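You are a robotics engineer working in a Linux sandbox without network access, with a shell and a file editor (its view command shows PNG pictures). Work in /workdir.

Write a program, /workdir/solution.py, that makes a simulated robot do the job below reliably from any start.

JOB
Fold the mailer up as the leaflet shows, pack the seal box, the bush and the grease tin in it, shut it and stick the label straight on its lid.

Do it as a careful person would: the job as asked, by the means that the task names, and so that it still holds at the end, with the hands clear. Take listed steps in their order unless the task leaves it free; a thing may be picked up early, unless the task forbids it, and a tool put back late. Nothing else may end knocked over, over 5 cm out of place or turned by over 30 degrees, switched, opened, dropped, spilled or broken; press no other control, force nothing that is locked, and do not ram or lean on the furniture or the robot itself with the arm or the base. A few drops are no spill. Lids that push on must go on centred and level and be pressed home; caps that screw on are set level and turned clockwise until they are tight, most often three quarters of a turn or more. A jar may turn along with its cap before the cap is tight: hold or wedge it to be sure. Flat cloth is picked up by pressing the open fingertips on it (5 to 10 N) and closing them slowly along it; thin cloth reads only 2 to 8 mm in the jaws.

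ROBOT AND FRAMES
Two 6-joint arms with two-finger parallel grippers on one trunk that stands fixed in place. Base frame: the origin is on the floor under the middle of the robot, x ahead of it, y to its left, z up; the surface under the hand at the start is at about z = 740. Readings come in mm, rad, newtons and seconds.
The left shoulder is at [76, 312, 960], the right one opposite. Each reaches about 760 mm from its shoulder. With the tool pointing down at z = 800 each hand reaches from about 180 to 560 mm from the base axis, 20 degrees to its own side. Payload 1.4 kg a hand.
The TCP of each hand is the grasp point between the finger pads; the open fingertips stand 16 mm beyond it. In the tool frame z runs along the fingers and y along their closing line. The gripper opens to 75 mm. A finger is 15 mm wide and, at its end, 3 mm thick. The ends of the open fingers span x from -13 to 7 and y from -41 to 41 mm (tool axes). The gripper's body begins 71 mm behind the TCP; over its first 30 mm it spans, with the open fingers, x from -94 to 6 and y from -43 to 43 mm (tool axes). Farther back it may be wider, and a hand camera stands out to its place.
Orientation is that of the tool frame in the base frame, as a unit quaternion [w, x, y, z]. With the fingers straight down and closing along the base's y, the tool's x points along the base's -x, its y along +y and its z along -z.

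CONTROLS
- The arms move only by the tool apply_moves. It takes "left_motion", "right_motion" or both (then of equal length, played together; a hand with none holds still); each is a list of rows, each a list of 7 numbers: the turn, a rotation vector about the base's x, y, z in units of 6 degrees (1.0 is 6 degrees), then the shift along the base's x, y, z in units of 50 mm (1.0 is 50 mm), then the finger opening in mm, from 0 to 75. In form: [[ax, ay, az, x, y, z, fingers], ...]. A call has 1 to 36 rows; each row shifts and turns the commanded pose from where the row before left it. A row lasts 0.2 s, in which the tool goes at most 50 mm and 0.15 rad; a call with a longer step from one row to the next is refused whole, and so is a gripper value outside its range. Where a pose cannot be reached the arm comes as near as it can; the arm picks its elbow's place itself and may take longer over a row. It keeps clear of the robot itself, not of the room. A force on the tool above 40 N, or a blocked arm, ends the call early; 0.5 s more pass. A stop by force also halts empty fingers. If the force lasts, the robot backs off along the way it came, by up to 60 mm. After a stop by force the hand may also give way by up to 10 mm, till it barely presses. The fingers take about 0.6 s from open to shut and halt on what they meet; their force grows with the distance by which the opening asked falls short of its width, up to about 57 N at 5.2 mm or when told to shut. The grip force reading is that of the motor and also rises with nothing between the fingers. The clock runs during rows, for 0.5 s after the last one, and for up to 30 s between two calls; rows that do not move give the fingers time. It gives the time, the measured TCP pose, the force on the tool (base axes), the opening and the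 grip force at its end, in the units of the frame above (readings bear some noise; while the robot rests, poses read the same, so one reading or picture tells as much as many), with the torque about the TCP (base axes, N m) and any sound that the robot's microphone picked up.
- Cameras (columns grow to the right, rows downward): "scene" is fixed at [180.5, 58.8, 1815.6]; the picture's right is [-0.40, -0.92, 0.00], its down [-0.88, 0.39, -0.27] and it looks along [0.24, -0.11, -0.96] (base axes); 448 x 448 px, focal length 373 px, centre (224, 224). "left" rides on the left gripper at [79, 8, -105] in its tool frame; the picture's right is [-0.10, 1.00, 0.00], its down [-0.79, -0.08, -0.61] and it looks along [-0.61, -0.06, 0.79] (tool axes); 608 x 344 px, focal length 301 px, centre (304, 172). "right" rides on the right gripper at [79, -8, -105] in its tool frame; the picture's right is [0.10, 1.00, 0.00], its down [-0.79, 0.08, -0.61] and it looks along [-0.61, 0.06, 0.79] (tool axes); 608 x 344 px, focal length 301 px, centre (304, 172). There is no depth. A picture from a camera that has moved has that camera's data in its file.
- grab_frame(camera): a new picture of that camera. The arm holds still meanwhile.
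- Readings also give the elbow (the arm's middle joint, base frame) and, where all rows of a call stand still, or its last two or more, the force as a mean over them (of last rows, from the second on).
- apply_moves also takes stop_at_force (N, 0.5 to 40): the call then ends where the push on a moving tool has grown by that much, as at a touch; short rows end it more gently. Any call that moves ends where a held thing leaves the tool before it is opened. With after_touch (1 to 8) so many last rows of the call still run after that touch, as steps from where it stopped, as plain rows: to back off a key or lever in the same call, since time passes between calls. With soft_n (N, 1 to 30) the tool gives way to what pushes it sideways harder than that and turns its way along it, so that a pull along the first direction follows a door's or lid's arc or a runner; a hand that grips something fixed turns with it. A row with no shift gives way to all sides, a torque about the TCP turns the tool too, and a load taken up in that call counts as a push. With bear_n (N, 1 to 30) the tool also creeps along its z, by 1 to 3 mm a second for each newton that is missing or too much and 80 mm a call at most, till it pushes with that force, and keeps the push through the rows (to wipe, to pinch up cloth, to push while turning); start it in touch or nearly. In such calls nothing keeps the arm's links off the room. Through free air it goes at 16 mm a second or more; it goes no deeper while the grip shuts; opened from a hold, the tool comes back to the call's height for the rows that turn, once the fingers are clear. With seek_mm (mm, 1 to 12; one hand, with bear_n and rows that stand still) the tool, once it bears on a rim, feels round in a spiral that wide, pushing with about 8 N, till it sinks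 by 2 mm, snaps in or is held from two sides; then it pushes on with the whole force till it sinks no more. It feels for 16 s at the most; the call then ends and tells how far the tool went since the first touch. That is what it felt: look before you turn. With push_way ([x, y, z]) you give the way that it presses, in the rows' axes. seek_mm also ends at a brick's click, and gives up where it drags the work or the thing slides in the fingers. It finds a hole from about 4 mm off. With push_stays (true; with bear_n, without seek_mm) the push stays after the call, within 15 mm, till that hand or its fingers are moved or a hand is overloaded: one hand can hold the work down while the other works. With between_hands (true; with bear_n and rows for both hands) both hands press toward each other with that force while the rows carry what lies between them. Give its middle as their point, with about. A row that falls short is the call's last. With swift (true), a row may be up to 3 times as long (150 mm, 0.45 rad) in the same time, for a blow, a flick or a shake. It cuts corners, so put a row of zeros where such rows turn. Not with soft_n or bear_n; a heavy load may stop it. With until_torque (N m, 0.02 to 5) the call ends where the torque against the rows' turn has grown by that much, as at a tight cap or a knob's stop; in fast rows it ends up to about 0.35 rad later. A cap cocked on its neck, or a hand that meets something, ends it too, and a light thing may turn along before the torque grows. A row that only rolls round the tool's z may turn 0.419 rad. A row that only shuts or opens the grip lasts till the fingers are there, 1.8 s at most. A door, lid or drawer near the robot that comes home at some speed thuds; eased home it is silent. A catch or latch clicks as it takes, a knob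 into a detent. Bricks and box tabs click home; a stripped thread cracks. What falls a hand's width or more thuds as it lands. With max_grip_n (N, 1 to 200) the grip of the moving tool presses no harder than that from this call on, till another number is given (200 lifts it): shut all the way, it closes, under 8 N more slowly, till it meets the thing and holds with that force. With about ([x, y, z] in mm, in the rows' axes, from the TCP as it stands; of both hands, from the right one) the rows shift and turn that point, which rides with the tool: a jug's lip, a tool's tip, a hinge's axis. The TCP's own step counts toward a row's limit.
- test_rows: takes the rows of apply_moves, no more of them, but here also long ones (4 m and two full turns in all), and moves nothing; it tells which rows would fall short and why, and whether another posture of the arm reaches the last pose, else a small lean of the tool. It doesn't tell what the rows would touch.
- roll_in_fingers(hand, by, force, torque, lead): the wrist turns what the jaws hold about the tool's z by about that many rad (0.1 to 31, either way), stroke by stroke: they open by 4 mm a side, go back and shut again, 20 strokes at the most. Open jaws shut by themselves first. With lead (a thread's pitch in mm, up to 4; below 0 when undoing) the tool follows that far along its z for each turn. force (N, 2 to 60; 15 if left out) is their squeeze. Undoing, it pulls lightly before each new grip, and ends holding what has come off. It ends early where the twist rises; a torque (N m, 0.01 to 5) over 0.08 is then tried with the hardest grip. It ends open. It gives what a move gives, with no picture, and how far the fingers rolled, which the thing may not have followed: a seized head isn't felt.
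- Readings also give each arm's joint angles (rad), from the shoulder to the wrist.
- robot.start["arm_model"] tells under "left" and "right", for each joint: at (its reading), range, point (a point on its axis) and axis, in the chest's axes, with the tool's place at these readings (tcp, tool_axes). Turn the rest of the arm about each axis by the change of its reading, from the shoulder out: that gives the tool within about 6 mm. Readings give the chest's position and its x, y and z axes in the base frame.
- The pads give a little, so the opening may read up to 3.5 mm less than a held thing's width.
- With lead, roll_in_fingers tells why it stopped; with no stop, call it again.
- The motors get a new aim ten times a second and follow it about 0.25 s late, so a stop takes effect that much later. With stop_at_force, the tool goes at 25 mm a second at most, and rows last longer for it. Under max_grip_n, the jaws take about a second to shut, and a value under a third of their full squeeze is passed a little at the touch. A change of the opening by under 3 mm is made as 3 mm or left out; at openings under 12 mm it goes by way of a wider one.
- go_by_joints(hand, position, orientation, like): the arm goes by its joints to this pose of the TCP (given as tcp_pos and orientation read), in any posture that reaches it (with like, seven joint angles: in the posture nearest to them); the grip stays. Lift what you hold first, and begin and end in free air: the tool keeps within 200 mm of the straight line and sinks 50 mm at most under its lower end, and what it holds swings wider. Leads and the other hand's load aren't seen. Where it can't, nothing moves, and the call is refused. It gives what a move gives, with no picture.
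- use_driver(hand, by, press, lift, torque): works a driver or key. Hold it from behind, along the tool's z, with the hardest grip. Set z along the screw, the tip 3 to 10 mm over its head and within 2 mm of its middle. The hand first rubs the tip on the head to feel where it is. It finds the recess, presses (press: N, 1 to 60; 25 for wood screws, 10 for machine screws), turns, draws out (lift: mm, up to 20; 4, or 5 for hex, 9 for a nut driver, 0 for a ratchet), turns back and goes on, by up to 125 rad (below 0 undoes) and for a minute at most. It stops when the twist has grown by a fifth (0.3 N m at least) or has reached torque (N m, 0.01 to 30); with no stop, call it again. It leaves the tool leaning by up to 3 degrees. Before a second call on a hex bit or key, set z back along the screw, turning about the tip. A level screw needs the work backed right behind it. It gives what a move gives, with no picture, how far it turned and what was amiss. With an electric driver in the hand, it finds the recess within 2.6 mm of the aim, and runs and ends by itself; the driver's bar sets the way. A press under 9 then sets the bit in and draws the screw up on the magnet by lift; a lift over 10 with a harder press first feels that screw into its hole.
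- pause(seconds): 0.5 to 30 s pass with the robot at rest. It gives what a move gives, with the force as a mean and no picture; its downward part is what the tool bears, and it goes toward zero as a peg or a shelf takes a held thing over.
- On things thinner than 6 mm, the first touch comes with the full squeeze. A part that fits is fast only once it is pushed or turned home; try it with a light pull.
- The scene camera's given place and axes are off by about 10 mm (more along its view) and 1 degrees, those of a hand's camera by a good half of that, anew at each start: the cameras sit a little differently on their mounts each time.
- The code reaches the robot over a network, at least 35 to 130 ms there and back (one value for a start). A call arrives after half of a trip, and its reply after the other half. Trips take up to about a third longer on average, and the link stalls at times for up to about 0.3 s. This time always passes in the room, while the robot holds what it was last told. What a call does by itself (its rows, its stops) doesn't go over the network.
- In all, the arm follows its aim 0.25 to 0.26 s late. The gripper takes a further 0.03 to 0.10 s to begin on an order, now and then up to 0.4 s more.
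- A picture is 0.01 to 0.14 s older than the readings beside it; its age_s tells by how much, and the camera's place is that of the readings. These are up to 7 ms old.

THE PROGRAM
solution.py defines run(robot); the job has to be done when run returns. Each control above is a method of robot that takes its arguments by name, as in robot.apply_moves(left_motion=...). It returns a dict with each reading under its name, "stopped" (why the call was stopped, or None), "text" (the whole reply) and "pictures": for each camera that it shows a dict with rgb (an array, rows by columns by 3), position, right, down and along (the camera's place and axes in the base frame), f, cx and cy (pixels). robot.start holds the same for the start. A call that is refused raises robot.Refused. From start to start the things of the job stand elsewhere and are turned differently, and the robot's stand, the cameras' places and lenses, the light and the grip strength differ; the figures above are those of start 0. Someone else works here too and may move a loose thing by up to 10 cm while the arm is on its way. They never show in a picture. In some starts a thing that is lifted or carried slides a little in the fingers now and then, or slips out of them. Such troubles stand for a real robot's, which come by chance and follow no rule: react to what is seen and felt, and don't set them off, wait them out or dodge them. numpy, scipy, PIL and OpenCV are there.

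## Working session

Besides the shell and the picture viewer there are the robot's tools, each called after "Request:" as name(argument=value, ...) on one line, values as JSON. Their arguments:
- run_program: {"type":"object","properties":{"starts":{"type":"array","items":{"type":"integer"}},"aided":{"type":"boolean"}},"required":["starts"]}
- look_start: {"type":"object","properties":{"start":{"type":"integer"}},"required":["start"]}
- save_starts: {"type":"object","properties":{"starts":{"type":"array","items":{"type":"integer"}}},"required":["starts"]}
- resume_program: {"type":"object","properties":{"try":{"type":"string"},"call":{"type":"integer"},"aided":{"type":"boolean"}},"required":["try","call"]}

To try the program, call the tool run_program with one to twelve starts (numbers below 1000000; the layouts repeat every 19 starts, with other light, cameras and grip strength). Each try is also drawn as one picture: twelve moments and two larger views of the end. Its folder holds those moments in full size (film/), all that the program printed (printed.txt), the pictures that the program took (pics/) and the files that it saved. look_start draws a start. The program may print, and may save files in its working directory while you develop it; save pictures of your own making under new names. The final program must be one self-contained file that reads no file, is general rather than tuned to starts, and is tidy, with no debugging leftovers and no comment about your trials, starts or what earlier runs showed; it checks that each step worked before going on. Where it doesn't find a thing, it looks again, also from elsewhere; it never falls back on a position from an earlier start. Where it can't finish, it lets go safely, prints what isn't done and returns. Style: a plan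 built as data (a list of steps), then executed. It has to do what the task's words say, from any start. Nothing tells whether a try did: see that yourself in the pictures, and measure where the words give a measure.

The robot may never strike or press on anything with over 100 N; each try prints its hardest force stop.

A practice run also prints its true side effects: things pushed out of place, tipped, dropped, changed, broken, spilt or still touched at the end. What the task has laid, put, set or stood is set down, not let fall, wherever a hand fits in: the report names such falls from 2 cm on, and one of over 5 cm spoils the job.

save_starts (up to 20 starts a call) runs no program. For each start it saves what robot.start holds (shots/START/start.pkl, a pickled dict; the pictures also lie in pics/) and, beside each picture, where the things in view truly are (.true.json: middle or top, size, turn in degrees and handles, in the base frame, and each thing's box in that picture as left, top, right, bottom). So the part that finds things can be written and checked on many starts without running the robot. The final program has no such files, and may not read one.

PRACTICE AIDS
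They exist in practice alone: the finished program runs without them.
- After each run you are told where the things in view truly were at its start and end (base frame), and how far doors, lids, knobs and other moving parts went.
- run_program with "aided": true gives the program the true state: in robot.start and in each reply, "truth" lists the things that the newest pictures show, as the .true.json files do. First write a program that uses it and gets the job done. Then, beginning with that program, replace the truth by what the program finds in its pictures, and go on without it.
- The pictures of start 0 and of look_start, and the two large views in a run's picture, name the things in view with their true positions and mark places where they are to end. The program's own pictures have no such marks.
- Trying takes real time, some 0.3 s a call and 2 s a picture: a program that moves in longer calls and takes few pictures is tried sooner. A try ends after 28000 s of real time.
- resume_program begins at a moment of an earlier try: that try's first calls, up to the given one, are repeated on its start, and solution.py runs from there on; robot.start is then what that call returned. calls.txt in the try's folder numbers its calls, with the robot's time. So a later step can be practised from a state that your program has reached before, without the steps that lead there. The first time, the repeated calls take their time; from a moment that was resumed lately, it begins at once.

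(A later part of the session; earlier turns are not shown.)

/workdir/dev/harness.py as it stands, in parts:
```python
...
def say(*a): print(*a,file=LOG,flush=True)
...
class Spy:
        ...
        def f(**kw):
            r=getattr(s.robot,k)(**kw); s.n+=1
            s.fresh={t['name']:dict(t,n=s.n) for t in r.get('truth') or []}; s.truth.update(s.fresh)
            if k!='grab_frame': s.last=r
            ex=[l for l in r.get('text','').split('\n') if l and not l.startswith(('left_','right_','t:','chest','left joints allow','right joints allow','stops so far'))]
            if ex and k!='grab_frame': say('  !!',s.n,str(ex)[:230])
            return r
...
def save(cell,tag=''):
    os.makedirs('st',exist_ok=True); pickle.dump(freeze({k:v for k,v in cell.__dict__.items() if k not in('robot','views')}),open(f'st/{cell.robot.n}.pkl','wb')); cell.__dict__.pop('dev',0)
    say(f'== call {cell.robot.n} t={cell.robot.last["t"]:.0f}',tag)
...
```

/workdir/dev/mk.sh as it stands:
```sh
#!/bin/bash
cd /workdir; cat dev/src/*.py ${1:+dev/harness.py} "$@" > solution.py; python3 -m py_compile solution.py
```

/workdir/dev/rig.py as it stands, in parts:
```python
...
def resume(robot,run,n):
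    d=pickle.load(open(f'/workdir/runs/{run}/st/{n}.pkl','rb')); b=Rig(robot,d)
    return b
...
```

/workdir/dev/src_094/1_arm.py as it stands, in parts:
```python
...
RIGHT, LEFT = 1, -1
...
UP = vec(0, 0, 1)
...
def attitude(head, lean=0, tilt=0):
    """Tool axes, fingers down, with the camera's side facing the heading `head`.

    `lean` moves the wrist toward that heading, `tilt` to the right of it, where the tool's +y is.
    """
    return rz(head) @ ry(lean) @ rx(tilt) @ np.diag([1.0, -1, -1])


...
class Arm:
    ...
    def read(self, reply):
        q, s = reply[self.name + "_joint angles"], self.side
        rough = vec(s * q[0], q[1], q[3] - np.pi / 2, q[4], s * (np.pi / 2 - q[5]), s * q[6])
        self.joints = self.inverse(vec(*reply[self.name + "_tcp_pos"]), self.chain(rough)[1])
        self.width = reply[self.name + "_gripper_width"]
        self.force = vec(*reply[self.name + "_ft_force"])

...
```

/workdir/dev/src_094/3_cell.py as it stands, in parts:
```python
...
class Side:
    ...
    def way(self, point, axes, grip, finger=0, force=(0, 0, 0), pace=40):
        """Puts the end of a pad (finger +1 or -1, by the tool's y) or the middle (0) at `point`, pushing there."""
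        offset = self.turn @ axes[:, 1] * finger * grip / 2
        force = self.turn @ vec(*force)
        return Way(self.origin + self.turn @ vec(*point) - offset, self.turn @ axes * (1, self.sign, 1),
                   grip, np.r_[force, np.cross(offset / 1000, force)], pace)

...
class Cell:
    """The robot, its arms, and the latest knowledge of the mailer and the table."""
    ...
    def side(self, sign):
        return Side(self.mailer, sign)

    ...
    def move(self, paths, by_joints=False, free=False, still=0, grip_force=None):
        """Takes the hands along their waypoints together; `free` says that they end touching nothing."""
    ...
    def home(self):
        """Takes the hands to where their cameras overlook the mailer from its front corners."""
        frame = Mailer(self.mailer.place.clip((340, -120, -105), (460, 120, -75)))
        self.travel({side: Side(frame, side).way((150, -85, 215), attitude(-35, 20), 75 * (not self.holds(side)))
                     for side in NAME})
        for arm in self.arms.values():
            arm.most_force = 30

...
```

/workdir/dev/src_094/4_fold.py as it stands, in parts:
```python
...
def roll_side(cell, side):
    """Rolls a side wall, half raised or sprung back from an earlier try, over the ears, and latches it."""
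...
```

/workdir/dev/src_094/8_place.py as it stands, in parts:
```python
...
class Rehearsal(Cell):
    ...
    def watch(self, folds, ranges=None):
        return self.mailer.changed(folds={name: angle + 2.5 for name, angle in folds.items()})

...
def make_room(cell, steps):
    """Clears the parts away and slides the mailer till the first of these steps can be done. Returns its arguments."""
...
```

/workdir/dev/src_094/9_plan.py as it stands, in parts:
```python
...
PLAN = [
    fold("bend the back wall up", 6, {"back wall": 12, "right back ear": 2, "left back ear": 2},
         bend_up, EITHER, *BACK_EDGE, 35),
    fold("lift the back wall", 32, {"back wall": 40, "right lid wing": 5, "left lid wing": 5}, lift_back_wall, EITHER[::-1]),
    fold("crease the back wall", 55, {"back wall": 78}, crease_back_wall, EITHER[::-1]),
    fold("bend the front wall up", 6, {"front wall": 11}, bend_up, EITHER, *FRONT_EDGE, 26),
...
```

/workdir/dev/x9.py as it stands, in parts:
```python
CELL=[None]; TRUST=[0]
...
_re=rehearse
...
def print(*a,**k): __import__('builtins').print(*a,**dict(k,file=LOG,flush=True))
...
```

```bash
cd /workdir; cat > dev/lt.py <<'E'
#!/usr/bin/env python3
import sys,re,glob
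for s in sys.argv[2:] or sorted(int(d.split('start')[1]) for d in glob.glob(f'/workdir/runs/{int(sys.argv[1]):03d}_start*')):
  d=f'/workdir/runs/{int(sys.argv[1]):03d}_start{s}/'
  L=open(d+'log.txt').read().split('\n'); T=open(d+'trace.txt').read().split('\n')
  w='';ck=[];prev=0;k=0
  for l in L+['== call 9999 roll the end     ']:
    if 'watch' in l and 'fw' in l: w=' '.join(x[3:] for x in l.split()[2:4])
    if 'click' in l: ck.append(l.split()[1])
    m=re.match(r'== call (\d+)',l)
    if m:
        n=int(m[1])
        if 'roll' in l and k<3:
            k+=1
            q=[t.split() for t in T if t and prev<int(t.split()[0])<=n and re.search(r'latch_side:\S* [RL]',t)]
            q=[t for a,t in zip(q,q[1:]) if 25<int(a[-3])<31 and int(t[-3])<25]
            if q: print(s,l[l.index('roll')+9:][:1],l[-2:],w,'|',' '.join(f"v{t[5]}z{t[6]}w{t[-3]}g{t[-1]}"+'*'*(t[0] in ck)+'+'*(str(int(t[0])+1) in ck)+'o'*(str(int(t[0])+2) in ck) for t in q[:7]))
        prev=n;w='';ck=[]
E
dev/lt.py 94; dev/lt.py 84
```

```text
19 e    87.7/86.8 86.0/87.0 | v-5z13w8g42 v-4z33w9g36 v-3z33w11g9 v-8z13w8g41 v-6z32w9g39 v-4z31w9g20 v-2z28w9g32
20 r ok 88.0/87.2 86.5/85.9 | v-7z13w8g40 v-6z31w9g36 v-6z28w9g28 v-5z15w8g41+
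20 l ED  | v-7z14w8g41 v-7z32w9g36 v-7z29w9g26*
21 r ok 88.3/87.7 86.4/86.7 | v-2z19w9g43 v-6z30w9g32+
21 l ok  | v-6z11w8g44 v-6z31w9g31+
22 r ok 87.2/87.0 85.6/86.9 | v-4z12w9g43 v-6z31w9g24+
22 l ok  | v-6z15w8g42 v-6z32w9g33 v-5z29w9g23+
24 r ok 82.3/86.3 85.8/86.6 | v-8z10w9g42 v-7z29w9g20+
24 l ok  | v-7z11w9g42 v-7z31w9g36 v-7z28w9g30 v-6z15w9g42
25 r ok 88.2/87.4 86.8/86.6 | v-6z17w9g42 v-7z30w9g33+
25 l ok  | v-7z13w9g41 v-5z33w9g27+
26 r ok 88.5/87.6 86.7/86.2 | v-6z12w8g42 v-6z30w9g29+
26 l ED  | v-6z12w8g42 v-7z31w9g38 v-4z32w14g11 v-7z13w8g41 v-7z31w9g37 v-7z28w9g28 v-5z26w9g36+
27 r ED 86.9/86.1 85.5/85.1 | v-5z11w9g39 v-6z31w9g34 v-6z29w9g28 v-7z16w9g39 v-6z33w9g33 v-5z29w9g28 v-7z24w9g35
27 r ok 86.3/86.5 85.5/85.9 | v-5z11w9g39 v-6z30w9g33*
27 l ok  | v-5z16w9g40 v-6z31w9g29+
29 e    87.7/87.6 81.7/85.0 | v-10z8w8g41 v-8z29w9g25 v-9z28w9g24 v-9z16w9g41 v-9z31w9g37 v-8z28w9g28 v-5z30w8g36
31 r ok 87.7/86.9 85.7/86.0 | v-6z14w8g41 v-6z31w9g32 v-6z29w9g27*
31 l ED  | v-6z11w8g42 v-9z30w8g34 v-6z32w14g11 v-7z15w8g42 v-7z31w12g18 v-8z29w9g28 v-8z25w9g37
31 l ok  | v-9z10w8g41+
33 r ok 86.5/86.2 84.9/87.4 | v-9z10w8g43 v-8z32w9g34 v-8z30w9g29+
33 l ok  | v-8z11w9g42 v-8z32w9g34+
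2 r ok 89.4/88.9 90.2/89.3 | v-6z8w9g29 v-6z30w9g23+
2 l ok  | v-5z13w9g32 v-7z29w9g28+
3 e    91.6/91.5 92.6/91.3 | v-7z6w10g23 v-7z25w15g5 v-13z10w8g43 v-14z22w10g13 v-15z10w8g44 v-15z20w9g13
4 r ok 90.9/90.0 90.6/89.7 | v-4z17w19g24 v-6z30w18g8 v-9z17w9g44 v-8z29w9g28*
4 l ok  | v-7z12w9g28 v-6z29w9g10*
5 r ED 89.9/90.0 91.0/89.7 | v-6z9w9g33 v-6z30w10g8 v-9z14w9g41 v-5z30w9g36 v-8z14w8g57 v-4z31w9g21
5 r ED 89.0/89.6 90.7/89.0 | v-1z55w20g24 v-2z31w0g44 v-2z19w2g57 v-15z23w2g12 v-13z11w2g57 v-17z22w2g57
5 r ED 91.3/92.0 91.7/90.3 | v-5z20w0g44 v-2z31w0g0 v-5z19w0g2 v-7z29w0g26 v-9z13w1g57 v-8z29w0g17
6 r ok 91.2/90.6 89.4/89.7 | v-4z15w9g40 v-5z28w16g9 v-11z10w9g42 v-14z22w9g14+
6 l ok  | v-6z13w9g40 v-8z29w9g11*
7 e    92.4/91.3 92.5/91.0 | v-6z8w12g24 v-5z29w15g8 v-11z10w8g42 v-12z22w10g8 v-10z11w8g48 v-11z22w9g12
9 r ok 91.1/90.4 91.0/90.7 | v-3z16w9g38 v-5z29w9g11+
9 l ok  | v-6z9w9g36 v-8z28w13g6 v-7z17w9g41+
11 r ok 88.7/88.7 89.6/88.6 | v-2z19w9g32 v-5z29w13g8 v-9z15w9g41 v-6z28w10g14+
11 l ok  | v-5z8w9g24 v-7z28w9g10+
13 r ED 89.5/89.9 91.4/90.3 | v-7z6w8g38 v-7z28w12g6 v-7z12w8g42 v-5z29w12g7 v-9z13w8g58 v-5z31w9g39
13 r ED 90.8/90.6 90.5/89.4 | v-7z6w9g33 v-4z29w10g5 v-7z13w9g41 v-4z29w9g13 v-10z8w8g58 v-3z30w9g11
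13 r ED 91.7/91.1 88.3/88.8 | v-9z6w8g39 v-4z28w12g7 v-8z10w8g41 v-5z28w9g9 v-8z12w9g27
15 r ok 89.9/90.1 87.5/88.5 | v-5z9w9g34 v-6z28w14g6 v-8z14w9g41 v-7z28w9g31o
15 l ok  | v-3z15w9g28 v-7z30w9g26*
18 r ok 90.7/90.7 91.0/89.2 | v-4z13w9g34 v-7z28w9g19o
18 l ok  | v-8z7w9g32 v-5z26w14g7 v-7z14w9g38+
```

```bash
cd /workdir; sed -n 410,413p runs/094_start19/calls.txt | cut -c1-400; ls runs/094_start19; sed -n '/^class Arm/,$p' dev/src/1_arm.py
```

```text
410 750.8 s apply_moves
411 751.7 s apply_moves
412 752.7 s apply_moves
413 755.1 s apply_moves
calls.txt
film
film.png
log.txt
pics
printed.txt
solution.py
st
trace.txt
v
class Arm:
    """One arm: its kinematics, its calibrated errors and what it was last told."""

    def __init__(self, side, start):
        self.side, self.name = side, NAME[side]
        self.shoulder = vec(60, -300 * side, 960)
        self.errors, self.most_force = ERROR_MEAN.copy(), 30
        self.read(start)
        self.restart()
        picture = start["pictures"][self.name]
        tcp, axes = self.sent
        self.camera_place = axes.T @ (picture["position"] - tcp)
        self.camera_axes = rotation(turn_of(axes.T @ np.c_[picture["right"], picture["down"], picture["along"]]))

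    def chain(self, joints):
        """The TCP, the tool's axes, and a point and the direction of each joint's axis."""
        offsets = [(0, 0, 0), (20, 0, 0), (0, 0, 264), (245, 0, 60), (74, 0, 0), (0, 0, 0)]
        point, axes, points, directions = self.shoulder, np.eye(3), [], []
        for offset, axis, angle in zip(offsets, (2, 1, 1, 1, 2, 0), np.degrees(joints)):
            point = point + axes @ offset
            points.append(point)
            directions.append(axes[:, axis])
            axes = axes @ (rx, ry, rz)[axis](angle)
        return point + axes @ FLANGE, axes @ TOOL_ON_FLANGE, np.array(points), np.array(directions)

    def inverse(self, tcp, axes):
        """The joints for a pose of the TCP, or for an array of poses."""
        flange = axes @ TOOL_ON_FLANGE.T
        x, y, z = np.moveaxis(tcp - flange @ FLANGE - self.shoulder, -1, 0)
        swing, flange = np.arctan2(y, x), np.moveaxis(flange, (-2, -1), (0, 1))
        ahead = np.cos(swing) * flange[0] + np.sin(swing) * flange[1]
        aside = np.cos(swing) * flange[1] - np.sin(swing) * flange[0]
        pitch = np.arctan2(-flange[2, 0], ahead[0])
        out, up = np.hypot(x, y) - 20 - 74 * np.cos(pitch), z + 74 * np.sin(pitch)
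        forearm = np.hypot(245, 60)
        bend = np.arccos(np.clip((out ** 2 + up ** 2 - 264 ** 2 - forearm ** 2) / (2 * 264 * forearm), -1, 1))
        shoulder = np.arctan2(out, up) - np.arctan2(forearm * np.sin(bend), 264 + forearm * np.cos(bend))
        elbow = bend - np.arctan2(245, 60)
        return np.stack([swing, shoulder, elbow, pitch - shoulder - elbow,
                         np.arcsin(np.clip(aside[0], -1, 1)), np.arctan2(-aside[2], aside[1])], -1)

    def gravity(self, joints):
        _, axes, points, directions = self.chain(joints)
        centres = np.r_[(points[1:4] + points[2:5]) / 2, points[4] + np.outer((20, 75), axes[:, 2])]
        arms = np.array([LINK_WEIGHTS[j - 1:] @ (centres[j - 1:] - points[j]) for j in range(1, 6)])
        return np.r_[0, arms[:, 0] * directions[1:, 1] - arms[:, 1] * directions[1:, 0]]

    def deflection(self, torques, errors):
        return np.radians(errors[:6] + errors[6:12] * torques)

    def joints_for(self, tip, axes):
        """The joint readings at which the fingertips truly have this pose."""
        true = joints = self.inverse(tip - axes @ TIP, axes)
        for _ in range(2):
            joints = true - self.deflection(self.gravity(joints), self.errors)
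        return joints

    def pose(self, joints=None):
        """Where the fingertips truly are at these joint readings (default: the present ones)."""
        joints = self.joints if joints is None else joints
        tcp, axes = self.chain(joints + self.deflection(self.gravity(joints), self.errors))[:2]
        return tcp + axes @ TIP, axes

    def links(self, joints):
        """The middles of balls that fill the forearm and the wrist with its motor."""
        _, _, points, directions = self.chain(joints)
        return np.r_[np.linspace(points[2], points[3], 7)[2:], np.linspace(points[3], points[4], 3)[1:],
                     points[4] + np.outer((30, 60), directions[4])]

    def room(self, way):
        """How freely this pose is reached: the lesser of the gap to the trunk and 100 times the joints' margin."""
        joints = self.joints_for(way.tip, way.axes)
        return min(100 * joint_margin(joints), 100 * joint_margin(joints + self.wind_up(joints, way.load)),
                   trunk_gap(hand_points(way)) + 6, trunk_gap(hand_points(self.told(way))),
                   trunk_gap(self.links(joints)) - LINK_OFF_TRUNK)

    def link_gap(self, way, points):
        """How far the forearm and the wrist stay from these points, up to 50 mm."""
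        return (norm(self.links(self.joints_for(way.tip, way.axes))[:, None] - points) - LINK_RADIUS).min(initial=50)

    def told(self, way):
        """The pose that the robot is told for this waypoint, and which it keeps clear of its trunk as if wide open."""
        joints = self.joints_for(way.tip, way.axes)
        tcp, axes = self.chain(joints + self.wind_up(joints, way.load))[:2]
        return Way(tcp + axes @ TIP, axes, 75)

    def camera(self, joints, torques, errors):
        tcp, axes = self.chain(joints + self.deflection(torques, errors))[:2]
        place, camera_axes = self.mount(errors)
        return tcp + axes @ place, axes @ camera_axes

    def mount(self, errors):
        return self.camera_place + errors[12:15], self.camera_axes @ rotation(errors[15:18])

    def read(self, reply):
        q, s = reply[self.name + "_joint angles"], self.side
        rough = vec(s * q[0], q[1], q[3] - np.pi / 2, q[4], s * (np.pi / 2 - q[5]), s * q[6])
        self.joints = self.inverse(vec(*reply[self.name + "_tcp_pos"]), self.chain(rough)[1])
        self.width = reply[self.name + "_gripper_width"]
        self.force = vec(*reply[self.name + "_ft_force"])

    def restart(self):
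        """Takes the measured pose as the commanded one, as the robot does after a stop."""
        self.aim, self.lag, self.load = self.joints, np.zeros(6), np.zeros(6)
        self.sent = self.chain(self.joints)[:2]
        self.goal = Way(*self.pose(), self.goal.grip if hasattr(self, "goal") else min(self.width, 75))

    def trim(self):
        """In free air: makes the next row correct most of what the arm fell short by."""
        miss = self.aim - self.joints
        share = 1.0 if np.abs(miss).max() > 0.02 else 0.6
        self.sent = self.chain(self.aim + self.lag - share * miss)[:2]

    def sample(self, ways, by_joints=False):
        """The path through these waypoints as (joints, opening, wrench), one for each row."""
        samples, last, joints = [], self.goal, self.aim
        for way in ways:
            turn = turn_of(way.axes @ last.axes.T)
            end = self.joints_for(way.tip, way.axes)
            if by_joints:
                between = [self.chain(joints + (end - joints) * k)[:2] for k in np.linspace(0, 1, 9)]
                length = 8 * max(norm(b[0] - a[0]) for a, b in zip(between, between[1:]))
                angle = 8 * max(norm(turn_of(b[1] @ a[1].T)) for a, b in zip(between, between[1:]))
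            else:
                length, angle = norm(way.tip - last.tip), norm(turn)
            count = int(np.ceil(max(1, length / way.pace, angle / min(6.5, way.pace / 3),
                                    norm((way.load - last.load)[:3]) / 3)))
            for k in np.arange(1, count + 1) / count:
                step = joints + (end - joints) * k if by_joints else self.joints_for(
                    last.tip + (way.tip - last.tip) * k, rotation(turn * k) @ last.axes)
                samples.append((step, last.grip + (way.grip - last.grip) * k,
                                last.load + (way.load - last.load) * k))
            last, joints = way, end
        return samples

    def levers(self, joints):
        """The joints' torques for each unit of a wrench at the fingertips."""
        tcp, axes, points, directions = self.chain(joints)
        return np.c_[np.cross(directions, (tcp + axes @ TIP - points) / 1000), directions]

    def wind_up(self, joints, load):
        """How far the soft joints must be told to go on for the tool to exert this wrench."""
        return self.levers(joints) @ load / JOINT_STIFFNESS

    def shortfall(self):
        return self.goal.tip - self.pose()[0]

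    def lacking_force(self):
        """The further force that would bring the fingertips to their goal."""
        levers = self.levers(self.joints)[:, :3]
        return np.linalg.solve(1000 * levers.T / JOINT_STIFFNESS @ levers + np.eye(3), self.shortfall())

    def row(self, joints, grip, load):
        self.lag = np.clip(self.lag + 2 * (joints - self.aim), -JOINT_LAG, JOINT_LAG)
        self.aim, self.load = joints, load * min(1, self.most_force / (norm(load[:3]) + 1e-9))
        tcp, axes = self.chain(joints + self.lag + self.wind_up(joints, self.load))[:2]
        turn, shift = turn_of(axes @ self.sent[1].T), tcp - self.sent[0]
        share = min(1, 8.5 / (norm(turn) + 1e-9), 49.5 / (norm(shift) + 1e-9))
        self.sent = self.sent[0] + shift * share, rotation(turn * share) @ self.sent[1]
        return [float(x) for x in (*(turn * share / 6), *(shift * share / 50), np.clip(grip, 0, 75))]
```

```bash
cd /workdir; cat > dev/x10.py <<'E'
_ls=latch_side
W=['right outer wall','right wall top','right inner wall','front wall','back wall','right front ear','right back ear']
def latch_side(c,side,frame,grips):
    if len(grips)==3 and hasattr(c,'robot') and type(c) is Cell: save(c,'before latch'); watch(c,W,(RIGHT,LEFT))
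    _ls(c,side,frame,grips)
@guard
def run(robot):
    c=resume(robot,94,372,19); CELL[0]=c; _re(c,PLAN); k=[s.title for s in PLAN].index('roll the right inner wall in')
    a=make_room(c,PLAN[k:]); roll_side(c,*a); c.home(); Cell.move=traced2
E
dev/mk.sh dev/x9.py dev/x10.py; sed -n '/^class Rehearsal/,/^class Needs/p' dev/src/8_place.py
```

```text
class Rehearsal(Cell):
    """A stand-in for the cell that notes the hands' poses instead of moving them."""

    def __init__(self, cell, mailer):
        vars(self).update(vars(cell), arms=deepcopy(cell.arms), mailer=mailer, parts={}, clicked=False, poses={RIGHT: [], LEFT: []})
        self.home()
        self.poses = {RIGHT: [], LEFT: []}

    def move(self, paths, by_joints=False, free=False, still=0, grip_force=None):
        for side, ways in paths.items():
            arm = self.arms[side]
            self.poses[side] += ways
            arm.goal, arm.width = ways[-1], 66
            arm.joints = arm.aim = arm.joints_for(arm.goal.tip, arm.goal.axes)

    def travel(self, goals, still=0):
        self.move({side: [way] for side, way in goals.items()})

    def aim(self, side, creases=()):
        return self.side(side)

    def watch(self, folds, ranges=None):
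        return self.mailer.changed(folds={name: angle + 2.5 for name, angle in folds.items()})

    def grips(self, side, name):
        return True


def placed(places, points):
    """Points given in the mailer's frame, for each of these places of it."""
    turns = Rotation.from_rotvec(np.outer(places[:, 2], UP), degrees=True).as_matrix()
    return points @ turns.transpose(0, 2, 1) + (places * (1, 1, 0) + TABLE * UP)[:, None], turns


def thinned(points, axis):
    """Of the points in each 8 mm column along this axis, the one that is least along it."""
    points = points[np.argsort(points[:, axis])]
    columns = np.round(np.delete(points, axis, 1) / 8) @ (1, 1000)
    return points[np.unique(columns, return_index=True)[1]]


class Needs:
```

Request:
resume_program(try="runs/094_start19", call=372, aided=true)

```text
start 19: the program ran to its end; ended at 840 s after 133 calls; force stops 0; side effects: none; picture: runs/095_start19/film.png
truly, at the start (base frame, mm): mailer middle [348.0, -16.0, 741.0], turned -110.0 degrees; seal box middle [540.0, 325.0, 748.0], turned 172.0 degrees; mailer inside top [352.0, -17.0, 743.0], turned -110.0 degrees; bush middle [264.0, 166.0, 749.0], turned 145.0 degrees; grease tin middle [518.0, 162.0, 749.0], turned 98.0 degrees; label middle [490.0, -373.0, 815.0], turned -111.0 degrees; mailer left inner wall middle [411.0, 159.0, 741.0], turned to 0.0 degrees (shut 90.0, open 0.0); mailer left front ear middle [308.0, 117.0, 741.0], turned to -0.0 degrees (shut 90.0, open 0.0); mailer left wall top middle [400.0, 129.0, 741.0], turned to 0.0 degrees (shut 90.0, open 0.0); mailer left outer wall middle [389.0, 98.0, 741.0], turned to -0.0 degrees (shut 90.0, open 0.0); mailer right outer wall middle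 [307.0, -129.0, 741.0], turned to -0.0 degrees (shut 90.0, open 0.0); mailer right wall top middle [296.0, -160.0, 741.0], turned to 0.0 degrees (shut 90.0, open 0.0); mailer right inner wall middle [285.0, -191.0, 741.0], turned to 0.0 degrees (shut 90.0, open 0.0); mailer right front ear middle [233.0, -93.0, 741.0], turned to -0.0 degrees (shut 90.0, open 0.0); mailer right back ear middle [388.0, -148.0, 741.0], turned to 0.0 degrees (shut 90.0, open 0.0); mailer front wall middle [270.0, 12.0, 741.0], turned to 0.0 degrees (shut 90.0, open 0.0)
truly, at the end (base frame, mm): mailer middle [416.0, 15.0, 789.0], turned -100.0 degrees; seal box middle [487.0, 447.0, 748.0], turned -154.0 degrees; bush middle [365.0, 443.0, 749.0], turned 107.0 degrees; grease tin middle [286.0, 519.0, 749.0], turned 83.0 degrees; label middle [490.0, -373.0, 815.0], turned -111.0 degrees; mailer right front ear middle [411.0, -74.0, 837.0], turned to 87.5 degrees (shut 90.0, open 0.0); mailer left front ear middle [440.0, 97.0, 838.0], turned to 96.0 degrees (shut 90.0, open 0.0); mailer right wall top middle [438.0, -117.0, 812.0], turned to 49.2 degrees (shut 90.0, open 0.0); mailer right outer wall middle [418.0, -96.0, 800.0], turned to 51.7 degrees (shut 90.0, open 0.0); mailer left wall top middle [442.0, 166.0, 790.0], turned to 0.7 degrees (shut 90.0, open 0.0); mailer left outer wall middle [436.0, 134.0, 789.0], turned to 1.1 degrees (shut 90.0, open 0.0); mailer left inner wall middle [449.0, 198.0, 791.0], turned to 0.5 degrees (shut 90.0, open 0.0); mailer right inner wall middle [452.0, -90.0, 818.0], turned to 63.1 degrees (shut 90.0, open 0.0); mailer front wall middle [411.0, 16.0, 856.0], turned to 76.2 degrees (shut 90.0, open 0.0); mailer left back ear middle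 [478.0, 90.0, 771.0], turned to 97.6 degrees (shut 90.0, open 0.0); mailer right lid wing middle [533.0, -107.0, 765.0], turned to -1.3 degrees (shut 90.0, open 0.0)
truly, parts that move: mailer left inner wall turns from 90 (shut) to 0 (open) degrees: 0 at the start, 0 to 0.5 on the way, 0.5 at the end; mailer left front ear turns from 90 (shut) to 0 (open) degrees: -0 at the start, -0 to 168.7 on the way, 96 at the end; mailer left wall top turns from 90 (shut) to 0 (open) degrees: 0 at the start, -0.1 to 0.7 on the way, 0.7 at the end; mailer left outer wall turns from 90 (shut) to 0 (open) degrees: -0 at the start, -0 to 1.7 on the way, 1.1 at the end; mailer right outer wall turns from 90 (shut) to 0 (open) degrees: -0 at the start, -0 to 90.6 on the way, 51.7 at the end; mailer right wall top turns from 90 (shut) to 0 (open) degrees: 0 at the start, -0.3 to 98.2 on the way, 49.2 at the end; mailer right inner wall turns from 90 (shut) to 0 (open) degrees: 0 at the start, 0 to 110.9 on the way, 63.1 at the end; mailer right front ear turns from 90 (shut) to 0 (open) degrees: -0 at the start, -0 to 166.6 on the way, 87.5 at the end
```

```bash
cd /workdir; sed -n '/before latch/,$p' runs/095_start19/log.txt | cut -c1-170
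```

```text
== call 412 t=762 before latch
415 r [80 -4 15] w 28 row=89.8 rwt=98.2 riw=61.2 fw=88.9 bw=86.3 rfe=89.5 rbe=90.2 g 4 F [ 0  0 -1] [431  12 741 -97   0]
418 r [84 -3 16] w 8 row=90.0 rwt=69.2 riw=110.9 fw=91.1 bw=89.2 rfe=89.5 rbe=89.5 g 41 F [ 3  0 -1] [432  17 741 -97   0]
421 r [83 -3 16] w 8 row=90.0 rwt=70.3 riw=109.8 fw=91.2 bw=89.3 rfe=89.5 rbe=89.5 g 42 F [ 2 -1  3] [432  17 742 -97   0]
424 r [77 -4 17] w 22 row=88.9 rwt=70.6 riw=95.6 fw=91.3 bw=89.4 rfe=89.5 rbe=89.5 g 1 F [-1  1  0] [432  17 741 -97   0]
427 r [76 -5 32] w 28 row=87.8 rwt=67.9 riw=86.2 fw=91.4 bw=89.5 rfe=89.4 rbe=89.5 g 0 F [0 1 1] [432  18 741 -97   0]
430 r [84 -4 32] w 9 row=90.0 rwt=69.3 riw=110.7 fw=91.4 bw=89.6 rfe=89.5 rbe=89.5 g 36 F [ 0 -1  0] [432  18 741 -97   0]
433 r [84 -3 33] w 9 row=90.0 rwt=69.6 riw=110.5 fw=91.4 bw=89.7 rfe=89.5 rbe=89.5 g 36 F [ 2 -1 -1] [432  18 742 -97   0]
436 r [77 -5 35] w 22 row=88.4 rwt=68.4 riw=90.6 fw=91.4 bw=89.7 rfe=89.5 rbe=89.5 g 1 F [-1  0 -1] [432  18 741 -97   0]
439 r [76 -4 33] w 28 row=87.7 rwt=67.3 riw=85.9 fw=91.5 bw=89.7 rfe=89.4 rbe=89.5 g 0 F [ 0  0 -2] [432  18 741 -97   0]
442 r [83 -3 32] w 10 row=89.9 rwt=69.2 riw=109.6 fw=91.4 bw=89.8 rfe=89.5 rbe=89.5 g 10 F [ 1 -1 -2] [432  18 741 -97   0]
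445 r [82 -3 32] w 9 row=90.0 rwt=69.6 riw=110.5 fw=91.4 bw=89.8 rfe=89.5 rbe=89.5 g 34 F [3 0 0] [432  18 741 -97   0]
448 r [77 -4 32] w 22 row=88.5 rwt=68.7 riw=92.1 fw=91.4 bw=89.9 rfe=89.5 rbe=89.5 g 0 F [-1  1 -1] [432  18 741 -97   0]
451 l [-63   2 115] w 32 row=88.4 rwt=69.1 riw=91.8 fw=85.0 rfe=89.2 rbe=89.2 g 0 F [0 1 2] [431  18 742 -96   0]
454 r [80 -8  9] w 28 row=88.4 rwt=72.3 riw=88.8 fw=83.7 bw=83.8 rfe=89.2 rbe=89.2 g 1 F [-1  1  0] [431  11 742 -96   0]
457 r [90 -7 13] w 8 row=89.9 rwt=69.9 riw=110.1 fw=82.7 bw=83.4 rfe=89.5 rbe=89.5 g 41 F [0 0 0] [432  11 745 -97   1]
460 r [ 92 -10  10] w 8 row=90.0 rwt=71.2 riw=109.0 fw=82.7 bw=83.4 rfe=89.5 rbe=89.5 g 41 F [-1 -1  1] [429  10 743 -97   1]
463 r [83 -5 16] w 22 row=89.8 rwt=69.6 riw=109.0 fw=82.6 bw=83.3 rfe=89.5 rbe=89.5 g 0 F [-1  1 -1] [430  11 741 -97   0]
466 r [80 -6 30] w 28 row=89.8 rwt=69.6 riw=109.0 fw=82.6 bw=83.3 rfe=89.5 rbe=89.5 g 0 F [0 0 0] [430  12 741 -97   0]
469 r [87 -6 31] w 9 row=89.9 rwt=69.9 riw=110.1 fw=82.3 rfe=89.5 rbe=89.5 g 37 F [-1 -1  0] [431  15 742 -97   0]
472 r [87 -6 32] w 9 row=89.9 rwt=70.5 riw=109.6 fw=82.2 rfe=89.5 rbe=89.5 g 37 F [ 1 -2  0] [431  14 742 -97   0]
475 r [82 -4 32] w 22 row=88.7 rwt=69.3 riw=92.1 fw=82.0 rfe=89.2 rbe=89.3 g 1 F [-1  1  0] [433  13 741 -96   0]
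478 r [79 -3 31] w 28 row=88.2 rwt=68.5 riw=85.4 fw=81.6 bw=81.6 rfe=89.1 rbe=89.1 g 1 F [-1  0  0] [433  13 741 -96   0]
481 r [84 -3 31] w 11 row=89.7 rwt=69.6 riw=107.2 fw=81.3 rfe=89.7 rbe=89.7 g 10 F [ 1  0 -1] [433  16 742 -97   0]
484 r [86 -4 29] w 9 row=89.9 rwt=70.7 riw=109.4 fw=82.0 rfe=89.5 rbe=89.5 g 20 F [-2  2  1] [432  16 742 -97   0]
487 r [83 -5 30] w 22 row=88.7 rwt=68.5 riw=93.3 fw=81.9 bw=81.9 rfe=89.2 rbe=89.2 g 1 F [-1  0  0] [431  12 742 -96   0]
490 r [79 -3 29] w 28 row=88.4 rwt=68.6 riw=86.3 fw=81.2 bw=81.2 rfe=89.1 rbe=89.1 g 1 F [-1  0 -1] [433  13 741 -96   0]
493 r [84 -2 28] w 9 row=90.0 rwt=69.6 riw=110.4 fw=81.3 rfe=90.0 rbe=89.9 g 28 F [ 0  0 -1] [434  18 742 -97   0]
496 r [85 -2 28] w 9 row=89.9 rwt=71.3 riw=108.8 fw=81.8 rfe=89.7 rbe=89.7 g 27 F [ 0 -1  0] [433  17 742 -97   1]
499 r [83 -5 28] w 22 row=88.8 rwt=68.9 riw=93.8 fw=81.7 bw=81.8 rfe=89.2 rbe=89.2 g 1 F [ 0  1 -2] [431  12 741 -97   0]
502 r [84 -7 96] w 22 row=88.7 rwt=69.1 riw=91.5 fw=80.8 bw=80.8 rfe=89.2 rbe=89.2 g 1 F [-1  0  1] [415   8 793 -98  31]
505 r [151 -84 214] w 75 row=51.7 rwt=49.2 riw=63.1 fw=76.2 rfe=87.5 rbe=84.5 g 0 F [0 1 1] [ 416   15  789 -100   61]
```

```bash
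cd /workdir; cat > dev/x10.py <<'E'
W=['right outer wall','right wall top','right inner wall','front wall','back wall']
@guard
def run(robot):
    c=resume(robot,95,412,19); CELL[0]=c; s=RIGHT; way=partial(astride,c.side(s))
    watch(c,W,(RIGHT,))
    c.move({s:[way(14,28,5),way(14,28)]}); c.move({s:[way(14,0)]},still=5,grip_force=45)
    c.move({s:[way(14,22)]},still=2,grip_force=200)
    c.move({s:[way(32,22)]}); c.move({s:[way(32,0)]},still=5,grip_force=22)
    for g in 10,7,5,3:
        c.move({s:[way(32,0)]},still=3,grip_force=g); say('grip',g)
        for p in 8,14,20,25,0:
            c.move({s:[way(32,0,p)]},still=1)
            if c.clicked: return
E
dev/mk.sh dev/x9.py dev/x10.py; sed -n 1,125p dev/src/1_arm.py
```

```text
"""Fold a roll-end mailer, pack three parts in it, shut it and label it.

Lengths are in mm, forces in N and angles in degrees, but for the arms' joints (rad).
The mailer's own frame has its origin under the middle of its floor, u to the right,
v toward the lid and z up. Moves are written for its right side and mirrored for the left.
"""
import re
from collections import defaultdict, namedtuple
from contextlib import contextmanager, suppress
from copy import copy, deepcopy
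from functools import cached_property, lru_cache, partial
from itertools import product

import cv2
import numpy as np
from scipy.ndimage import distance_transform_edt, map_coordinates
from scipy.optimize import least_squares
from scipy.sparse.csgraph import shortest_path
from scipy.spatial import ConvexHull
from scipy.spatial.transform import Rotation

TABLE = 740.0
RIGHT, LEFT = 1, -1
NAME = {RIGHT: "right", LEFT: "left"}


class Trouble(Exception):
    """A step did not go as it should."""


# ---------------------------------------------------------------- geometry

def vec(*values):
    return np.array(values, float)


UP = vec(0, 0, 1)


def sind(angle):
    return np.sin(np.radians(angle))


def cosd(angle):
    return np.cos(np.radians(angle))


def rx(angle):
    c, s = cosd(angle), sind(angle)
    return np.array([[1, 0, 0], [0, c, -s], [0, s, c]])


def ry(angle):
    c, s = cosd(angle), sind(angle)
    return np.array([[c, 0, s], [0, 1, 0], [-s, 0, c]])


def rz(angle):
    c, s = cosd(angle), sind(angle)
    return np.array([[c, -s, 0], [s, c, 0], [0, 0, 1]])


def rotation(vector):
    return Rotation.from_rotvec(vector, degrees=True).as_matrix()


def turn_of(matrix):
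    return Rotation.from_matrix(matrix).as_rotvec(degrees=True)


def norm(vectors):
    return np.linalg.norm(vectors, axis=-1)


def unit(vectors):
    return vectors / (norm(vectors)[..., None] + 1e-9)


def wrap(angle, period=360):
    return (angle + period / 2) % period - period / 2


def attitude(head, lean=0, tilt=0):
    """Tool axes, fingers down, with the camera's side facing the heading `head`.

    `lean` moves the wrist toward that heading, `tilt` to the right of it, where the tool's +y is.
    """
    return rz(head) @ ry(lean) @ rx(tilt) @ np.diag([1.0, -1, -1])


# ---------------------------------------------------------------- arms

# A waypoint: the point between the fingertips, the tool's axes, the opening,
# the wrench that the tool is to exert there, and the mm per row on the way to it.
Way = namedtuple("Way", "tip axes grip load pace", defaults=(np.zeros(6), 40))

TIP = vec(0, 0, 16)
FLANGE = vec(166.3, 0, -44)
TOOL_ON_FLANGE = np.array([[0, 0, 1.0], [0, 1, 0], [-1, 0, 0]])
JOINT_RANGE = np.array([[-2.58, 2.58], [-1.535, 2.059], [-1.30, 1.483],
                        [-1.535, 1.535], [-1.535, 1.535], [-2.059, 2.059]])
JOINT_STIFFNESS = vec(80, 60, 60, 12, 12, 10)
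JOINT_LAG = np.radians([0.1, 0.3, 0.17, 0.3, 0.3, 0.2])
LINK_WEIGHTS = vec(1.5, 1, 0.45, 0.4, 0.7) * 9.81e-3
# Errors of an arm: joint offsets, sag per N m, and the camera's shift and turn on its mount.
ERROR_MEAN = np.r_[np.zeros(6), 0, 0.05, 0.17, 0.8, 0.5, 0, np.zeros(6)]
ERROR_SPREAD = np.r_[1.5, 1.5, 2, 3, 2, 2, 0.01, 0.08, 0.12, 0.3, 0.3, 0.01, 6, 5, 6, 0.6, 0.6, 0.6]
# Cross-sections of a finger from its end to its root: z, least x, thickness.
FINGER = [(16, -7, 3), (-12, -31, 9), (-57, -93, 21)]


def block(xs, ys, zs):
    return np.array(list(product(xs, ys, zs)), float)


TRUNK = block((0, 155), (-400, 400), (797, 848))
# The boxes round the trunk's shelf and the arms' columns that the robot keeps its hands out of.
TRUNK_ZONES = vec([(0, -440, 787), (164, 440, 858)], [(0, 235, 850), (128, 365, 1020)], [(0, -365, 850), (128, -235, 1020)])
LINK_RADIUS, LINK_OFF_TRUNK = 36, 52


def hand_parts(grip):
    """Corners of the hand's convex parts in tool axes, from the point between the fingertips."""
    sections = [block((x, 7), (grip / 2, grip / 2 + thick), (z,)) for z, x, thick in FINGER]
    finger = [np.r_[a, b] for a, b in zip(sections, sections[1:])]
```

Request:
resume_program(try="runs/095_start19", call=412, aided=true)

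```text
start 19: the program ran to its end; ended at 773 s after 14 calls; force stops 0; side effects: pk mailer right side is still touched; pk mailer right inner is still touched; pk mailer left front ear is still touched; pk mailer left back ear is still touched; picture: runs/096_start19/film.png
truly, at the start (base frame, mm): mailer middle [348.0, -16.0, 741.0], turned -110.0 degrees; seal box middle [540.0, 325.0, 748.0], turned 172.0 degrees; mailer inside top [352.0, -17.0, 743.0], turned -110.0 degrees; bush middle [264.0, 166.0, 749.0], turned 145.0 degrees; grease tin middle [518.0, 162.0, 749.0], turned 98.0 degrees; label middle [490.0, -373.0, 815.0], turned -111.0 degrees; mailer left inner wall middle [411.0, 159.0, 741.0], turned to 0.0 degrees (shut 90.0, open 0.0); mailer left front ear middle [308.0, 117.0, 741.0], turned to -0.0 degrees (shut 90.0, open 0.0); mailer left wall top middle [400.0, 129.0, 741.0], turned to 0.0 degrees (shut 90.0, open 0.0); mailer left outer wall middle [389.0, 98.0, 741.0], turned to -0.0 degrees (shut 90.0, open 0.0); mailer right outer wall middle [307.0, -129.0, 741.0], turned to -0.0 degrees (shut 90.0, open 0.0); mailer right wall top middle [296.0, -160.0, 741.0], turned to 0.0 degrees (shut 90.0, open 0.0); mailer right inner wall middle [285.0, -191.0, 741.0], turned to 0.0 degrees (shut 90.0, open 0.0); mailer right front ear middle [233.0, -93.0, 741.0], turned to -0.0 degrees (shut 90.0, open 0.0); mailer right back ear middle [388.0, -148.0, 741.0], turned to 0.0 degrees (shut 90.0, open 0.0); mailer front wall middle [270.0, 12.0, 741.0], turned to 0.0 degrees (shut 90.0, open 0.0)
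truly, at the end (base frame, mm): mailer middle [432.0, 17.0, 741.0], turned -97.0 degrees; mailer inside top [436.0, 16.0, 743.0], turned -97.0 degrees; grease tin middle [286.0, 519.0, 749.0], turned 83.0 degrees; label middle [490.0, -373.0, 815.0], turned -111.0 degrees; mailer right inner wall middle [421.0, -67.0, 773.0], turned to 99.6 degrees (shut 90.0, open 0.0); mailer right outer wall middle [420.0, -74.0, 771.0], turned to 89.7 degrees (shut 90.0, open 0.0); mailer right wall top middle [421.0, -70.0, 801.0], turned to 80.8 degrees (shut 90.0, open 0.0); mailer right front ear middle [391.0, -67.0, 769.0], turned to 89.5 degrees (shut 90.0, open 0.0); mailer right back ear middle [451.0, -74.0, 770.0], turned to 89.5 degrees (shut 90.0, open 0.0); mailer left back ear middle [475.0, 88.0, 770.0], turned to 118.8 degrees (shut 90.0, open 0.0); mailer left front ear middle [409.0, 97.0, 769.0], turned to 116.5 degrees (shut 90.0, open 0.0); mailer left lid wing middle [497.0, 110.0, 854.0], turned to 11.2 degrees (shut 90.0, open 0.0); mailer left outer wall middle [447.0, 136.0, 742.0], turned to 0.2 degrees (shut 90.0, open 0.0); mailer back wall middle [486.0, 10.0, 771.0], turned to 88.9 degrees (shut 90.0, open 0.0); mailer front wall middle [378.0, 23.0, 771.0], turned to 90.8 degrees (shut 90.0, open 0.0); mailer right lid wing middle [476.0, -91.0, 853.0], turned to -1.3 degrees (shut 90.0, open 0.0)
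truly, parts that move: mailer left inner wall turns from 90 (shut) to 0 (open) degrees: 0 at the start, 0 to 0.2 on the way, 0.1 at the end; mailer left front ear turns from 90 (shut) to 0 (open) degrees: -0 at the start, -0 to 116.5 on the way, 116.5 at the end; mailer left wall top turns from 90 (shut) to 0 (open) degrees: 0 at the start, -0.1 to 0.2 on the way, -0 at the end; mailer left outer wall turns from 90 (shut) to 0 (open) degrees: -0 at the start, -0 to 0.2 on the way, 0.2 at the end; mailer right outer wall turns from 90 (shut) to 0 (open) degrees: -0 at the start, -0 to 90.6 on the way, 89.7 at the end; mailer right wall top turns from 90 (shut) to 0 (open) degrees: 0 at the start, 0 to 98.2 on the way, 80.8 at the end; mailer right inner wall turns from 90 (shut) to 0 (open) degrees: 0 at the start, 0 to 104.9 on the way, 99.6 at the end; mailer right front ear turns from 90 (shut) to 0 (open) degrees: -0 at the start, -0 to 95.6 on the way, 89.5 at the end
```

```bash
cd /workdir; cat runs/096_start19/log.txt | cut -c1-170
```

```text
414 r [80 -4 15] w 28 row=89.8 rwt=98.2 riw=61.2 fw=88.9 bw=86.3 g 2 F [ 0  0 -1] [431  12 741 -97   0]
416 r [85 -3 16] w 9 row=89.8 rwt=75.4 riw=104.9 fw=90.9 bw=88.5 g 42 F [1 1 0] [432  16 741 -97   0]
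418 r [82 -6 14] w 22 row=89.7 rwt=77.2 riw=102.0 fw=91.0 bw=88.7 g 0 F [-1  0 -1] [432  16 741 -97   0]
420 r [82 -5 31] w 22 row=89.7 rwt=77.5 riw=101.6 fw=91.0 bw=88.7 g 0 F [0 1 1] [432  16 741 -97   0]
  !! 421 ['heard: click, click']
422 r [86 -5 31] w 9 row=89.7 rwt=80.8 riw=99.6 fw=90.8 bw=88.9 g 22 F [ 1 -1 -1] [432  17 742 -97   0]
424 r [86 -5 31] w 9 row=89.7 rwt=80.8 riw=99.6 fw=90.8 bw=88.9 g 22 F [2 0 0] [432  17 742 -97   0]
grip 10
426 r [86 -6 30] w 9 row=89.7 rwt=80.8 riw=99.6 fw=90.8 bw=88.9 g 22 F [ 0  1 -8] [432  17 741 -97   0]
```

```bash
cd /workdir; cat > dev/x10.py <<'E'
W=['right outer wall','right wall top','right inner wall','front wall','back wall']
@guard
def run(robot):
    c=resume(robot,95,412,19); CELL[0]=c; s=RIGHT; f=c.side(s); way=partial(astride,f)
    watch(c,W,(RIGHT,LEFT))
    c.move({s:[way(14,28,5),way(14,28)]}); c.move({s:[way(14,0)]},still=5,grip_force=45)
    c.move({s:[way(14,22)]},still=2,grip_force=200)
    for g in 7,4:
        c.move({s:[way(36,16)]}); c.move({s:[way(36,0)]},still=9,grip_force=g); say('grip',g)
        for p in 8,14,20,25,0:
            c.move({s:[way(36,0,p)]},still=1)
            if c.clicked: return
        c.move({s:[way(25,16)]},still=2,grip_force=200)
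    c.move({s:[way(36,16)]}); c.move({s:[way(36,0)]},still=9,grip_force=14); say('rock')
    for l in 28,38,20,38,20,38,28:
        c.move({s:[f.way((87,-6,36),attitude(-90,l),0,force=-UP*22,pace=15)]},still=1)
        if c.clicked: return
E
dev/mk.sh dev/x9.py dev/x10.py
```

```text
(no output)
```

Request:
resume_program(try="runs/095_start19", call=412, aided=true)

```text
start 19: the program ran to its end; ended at 775 s after 21 calls; force stops 0; side effects: pk mailer right side is still touched; pk mailer right inner is still touched; pk mailer left front ear is still touched; pk mailer left back ear is still touched; picture: runs/097_start19/film.png
truly, at the start (base frame, mm): mailer middle [348.0, -16.0, 741.0], turned -110.0 degrees; seal box middle [540.0, 325.0, 748.0], turned 172.0 degrees; mailer inside top [352.0, -17.0, 743.0], turned -110.0 degrees; bush middle [264.0, 166.0, 749.0], turned 145.0 degrees; grease tin middle [518.0, 162.0, 749.0], turned 98.0 degrees; label middle [490.0, -373.0, 815.0], turned -111.0 degrees; mailer left inner wall middle [411.0, 159.0, 741.0], turned to 0.0 degrees (shut 90.0, open 0.0); mailer left front ear middle [308.0, 117.0, 741.0], turned to -0.0 degrees (shut 90.0, open 0.0); mailer left wall top middle [400.0, 129.0, 741.0], turned to 0.0 degrees (shut 90.0, open 0.0); mailer left outer wall middle [389.0, 98.0, 741.0], turned to -0.0 degrees (shut 90.0, open 0.0); mailer right outer wall middle [307.0, -129.0, 741.0], turned to -0.0 degrees (shut 90.0, open 0.0); mailer right wall top middle [296.0, -160.0, 741.0], turned to 0.0 degrees (shut 90.0, open 0.0); mailer right inner wall middle [285.0, -191.0, 741.0], turned to 0.0 degrees (shut 90.0, open 0.0); mailer right front ear middle [233.0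, -93.0, 741.0], turned to -0.0 degrees (shut 90.0, open 0.0); mailer right back ear middle [388.0, -148.0, 741.0], turned to 0.0 degrees (shut 90.0, open 0.0); mailer front wall middle [270.0, 12.0, 741.0], turned to 0.0 degrees (shut 90.0, open 0.0)
truly, at the end (base frame, mm): mailer middle [432.0, 18.0, 741.0], turned -97.0 degrees; mailer inside top [436.0, 17.0, 743.0], turned -97.0 degrees; grease tin middle [286.0, 519.0, 749.0], turned 83.0 degrees; label middle [490.0, -373.0, 815.0], turned -111.0 degrees; mailer right front ear middle [392.0, -66.0, 769.0], turned to 89.5 degrees (shut 90.0, open 0.0); mailer right inner wall middle [422.0, -66.0, 773.0], turned to 99.9 degrees (shut 90.0, open 0.0); mailer right outer wall middle [421.0, -73.0, 771.0], turned to 89.7 degrees (shut 90.0, open 0.0); mailer right wall top middle [421.0, -69.0, 801.0], turned to 80.4 degrees (shut 90.0, open 0.0); mailer left back ear middle [475.0, 88.0, 770.0], turned to 121.2 degrees (shut 90.0, open 0.0); mailer left front ear middle [409.0, 97.0, 769.0], turned to 117.7 degrees (shut 90.0, open 0.0); mailer left lid wing middle [496.0, 111.0, 854.0], turned to 11.2 degrees (shut 90.0, open 0.0); mailer left outer wall middle [447.0, 137.0, 742.0], turned to 0.2 degrees (shut 90.0, open 0.0); mailer back wall middle [486.0, 11.0, 771.0], turned to 89.4 degrees (shut 90.0, open 0.0); mailer front wall middle [379.0, 24.0, 771.0], turned to 91.3 degrees (shut 90.0, open 0.0); mailer lid middle [488.0, 11.0, 853.0], turned to -0.9 degrees (shut 90.0, open 0.0); mailer right lid wing middle [476.0, -90.0, 853.0], turned to -1.3 degrees (shut 90.0, open 0.0)
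truly, parts that move: mailer left inner wall turns from 90 (shut) to 0 (open) degrees: 0 at the start, 0 to 0 on the way, 0 at the end; mailer left front ear turns from 90 (shut) to 0 (open) degrees: -0 at the start, -0 to 117.7 on the way, 117.7 at the end; mailer left wall top turns from 90 (shut) to 0 (open) degrees: 0 at the start, 0 to 0 on the way, 0 at the end; mailer left outer wall turns from 90 (shut) to 0 (open) degrees: -0 at the start, -0 to 0.2 on the way, 0.2 at the end; mailer right outer wall turns from 90 (shut) to 0 (open) degrees: -0 at the start, -0 to 90 on the way, 89.7 at the end; mailer right wall top turns from 90 (shut) to 0 (open) degrees: 0 at the start, 0 to 98.2 on the way, 80.4 at the end; mailer right inner wall turns from 90 (shut) to 0 (open) degrees: 0 at the start, 0 to 110.9 on the way, 99.9 at the end; mailer right front ear turns from 90 (shut) to 0 (open) degrees: -0 at the start, -0 to 89.5 on the way, 89.5 at the end
```

```bash
cd /workdir; cat runs/097_start19/log.txt | cut -c1-170
```

```text
415 r [80 -4 15] w 28 row=89.8 rwt=98.2 riw=61.2 fw=88.9 bw=86.3 g 2 F [ 0  0 -1] [431  12 741 -97   0]
418 r [84 -3 16] w 8 row=90.0 rwt=69.2 riw=110.9 fw=91.1 bw=89.2 g 42 F [ 1  0 -2] [432  17 741 -97   0]
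421 r [83 -6 14] w 22 row=89.7 rwt=69.7 riw=106.4 fw=91.1 bw=89.2 g 0 F [ 0  0 -1] [432  17 741 -97   0]
424 r [85 -5 35] w 18 row=89.7 rwt=69.7 riw=106.3 fw=91.1 bw=89.2 g 0 F [-1  1  0] [432  17 741 -97   0]
427 r [84 -5 35] w 9 row=90.0 rwt=69.3 riw=110.7 fw=91.3 bw=89.4 g 8 F [ 2  0 -1] [432  18 741 -97   0]
grip 7
430 r [85 -6 33] w 9 row=89.8 rwt=75.7 riw=104.6 fw=91.3 bw=89.4 g 10 F [ 2 -1 -9] [432  18 741 -97   0]
  !! 431 ['heard: click, click']
433 r [86 -9 21] w 10 row=89.7 rwt=80.4 riw=99.9 fw=91.3 bw=89.4 g 6 F [ 3 -1 -8] [432  18 741 -97   0]
```

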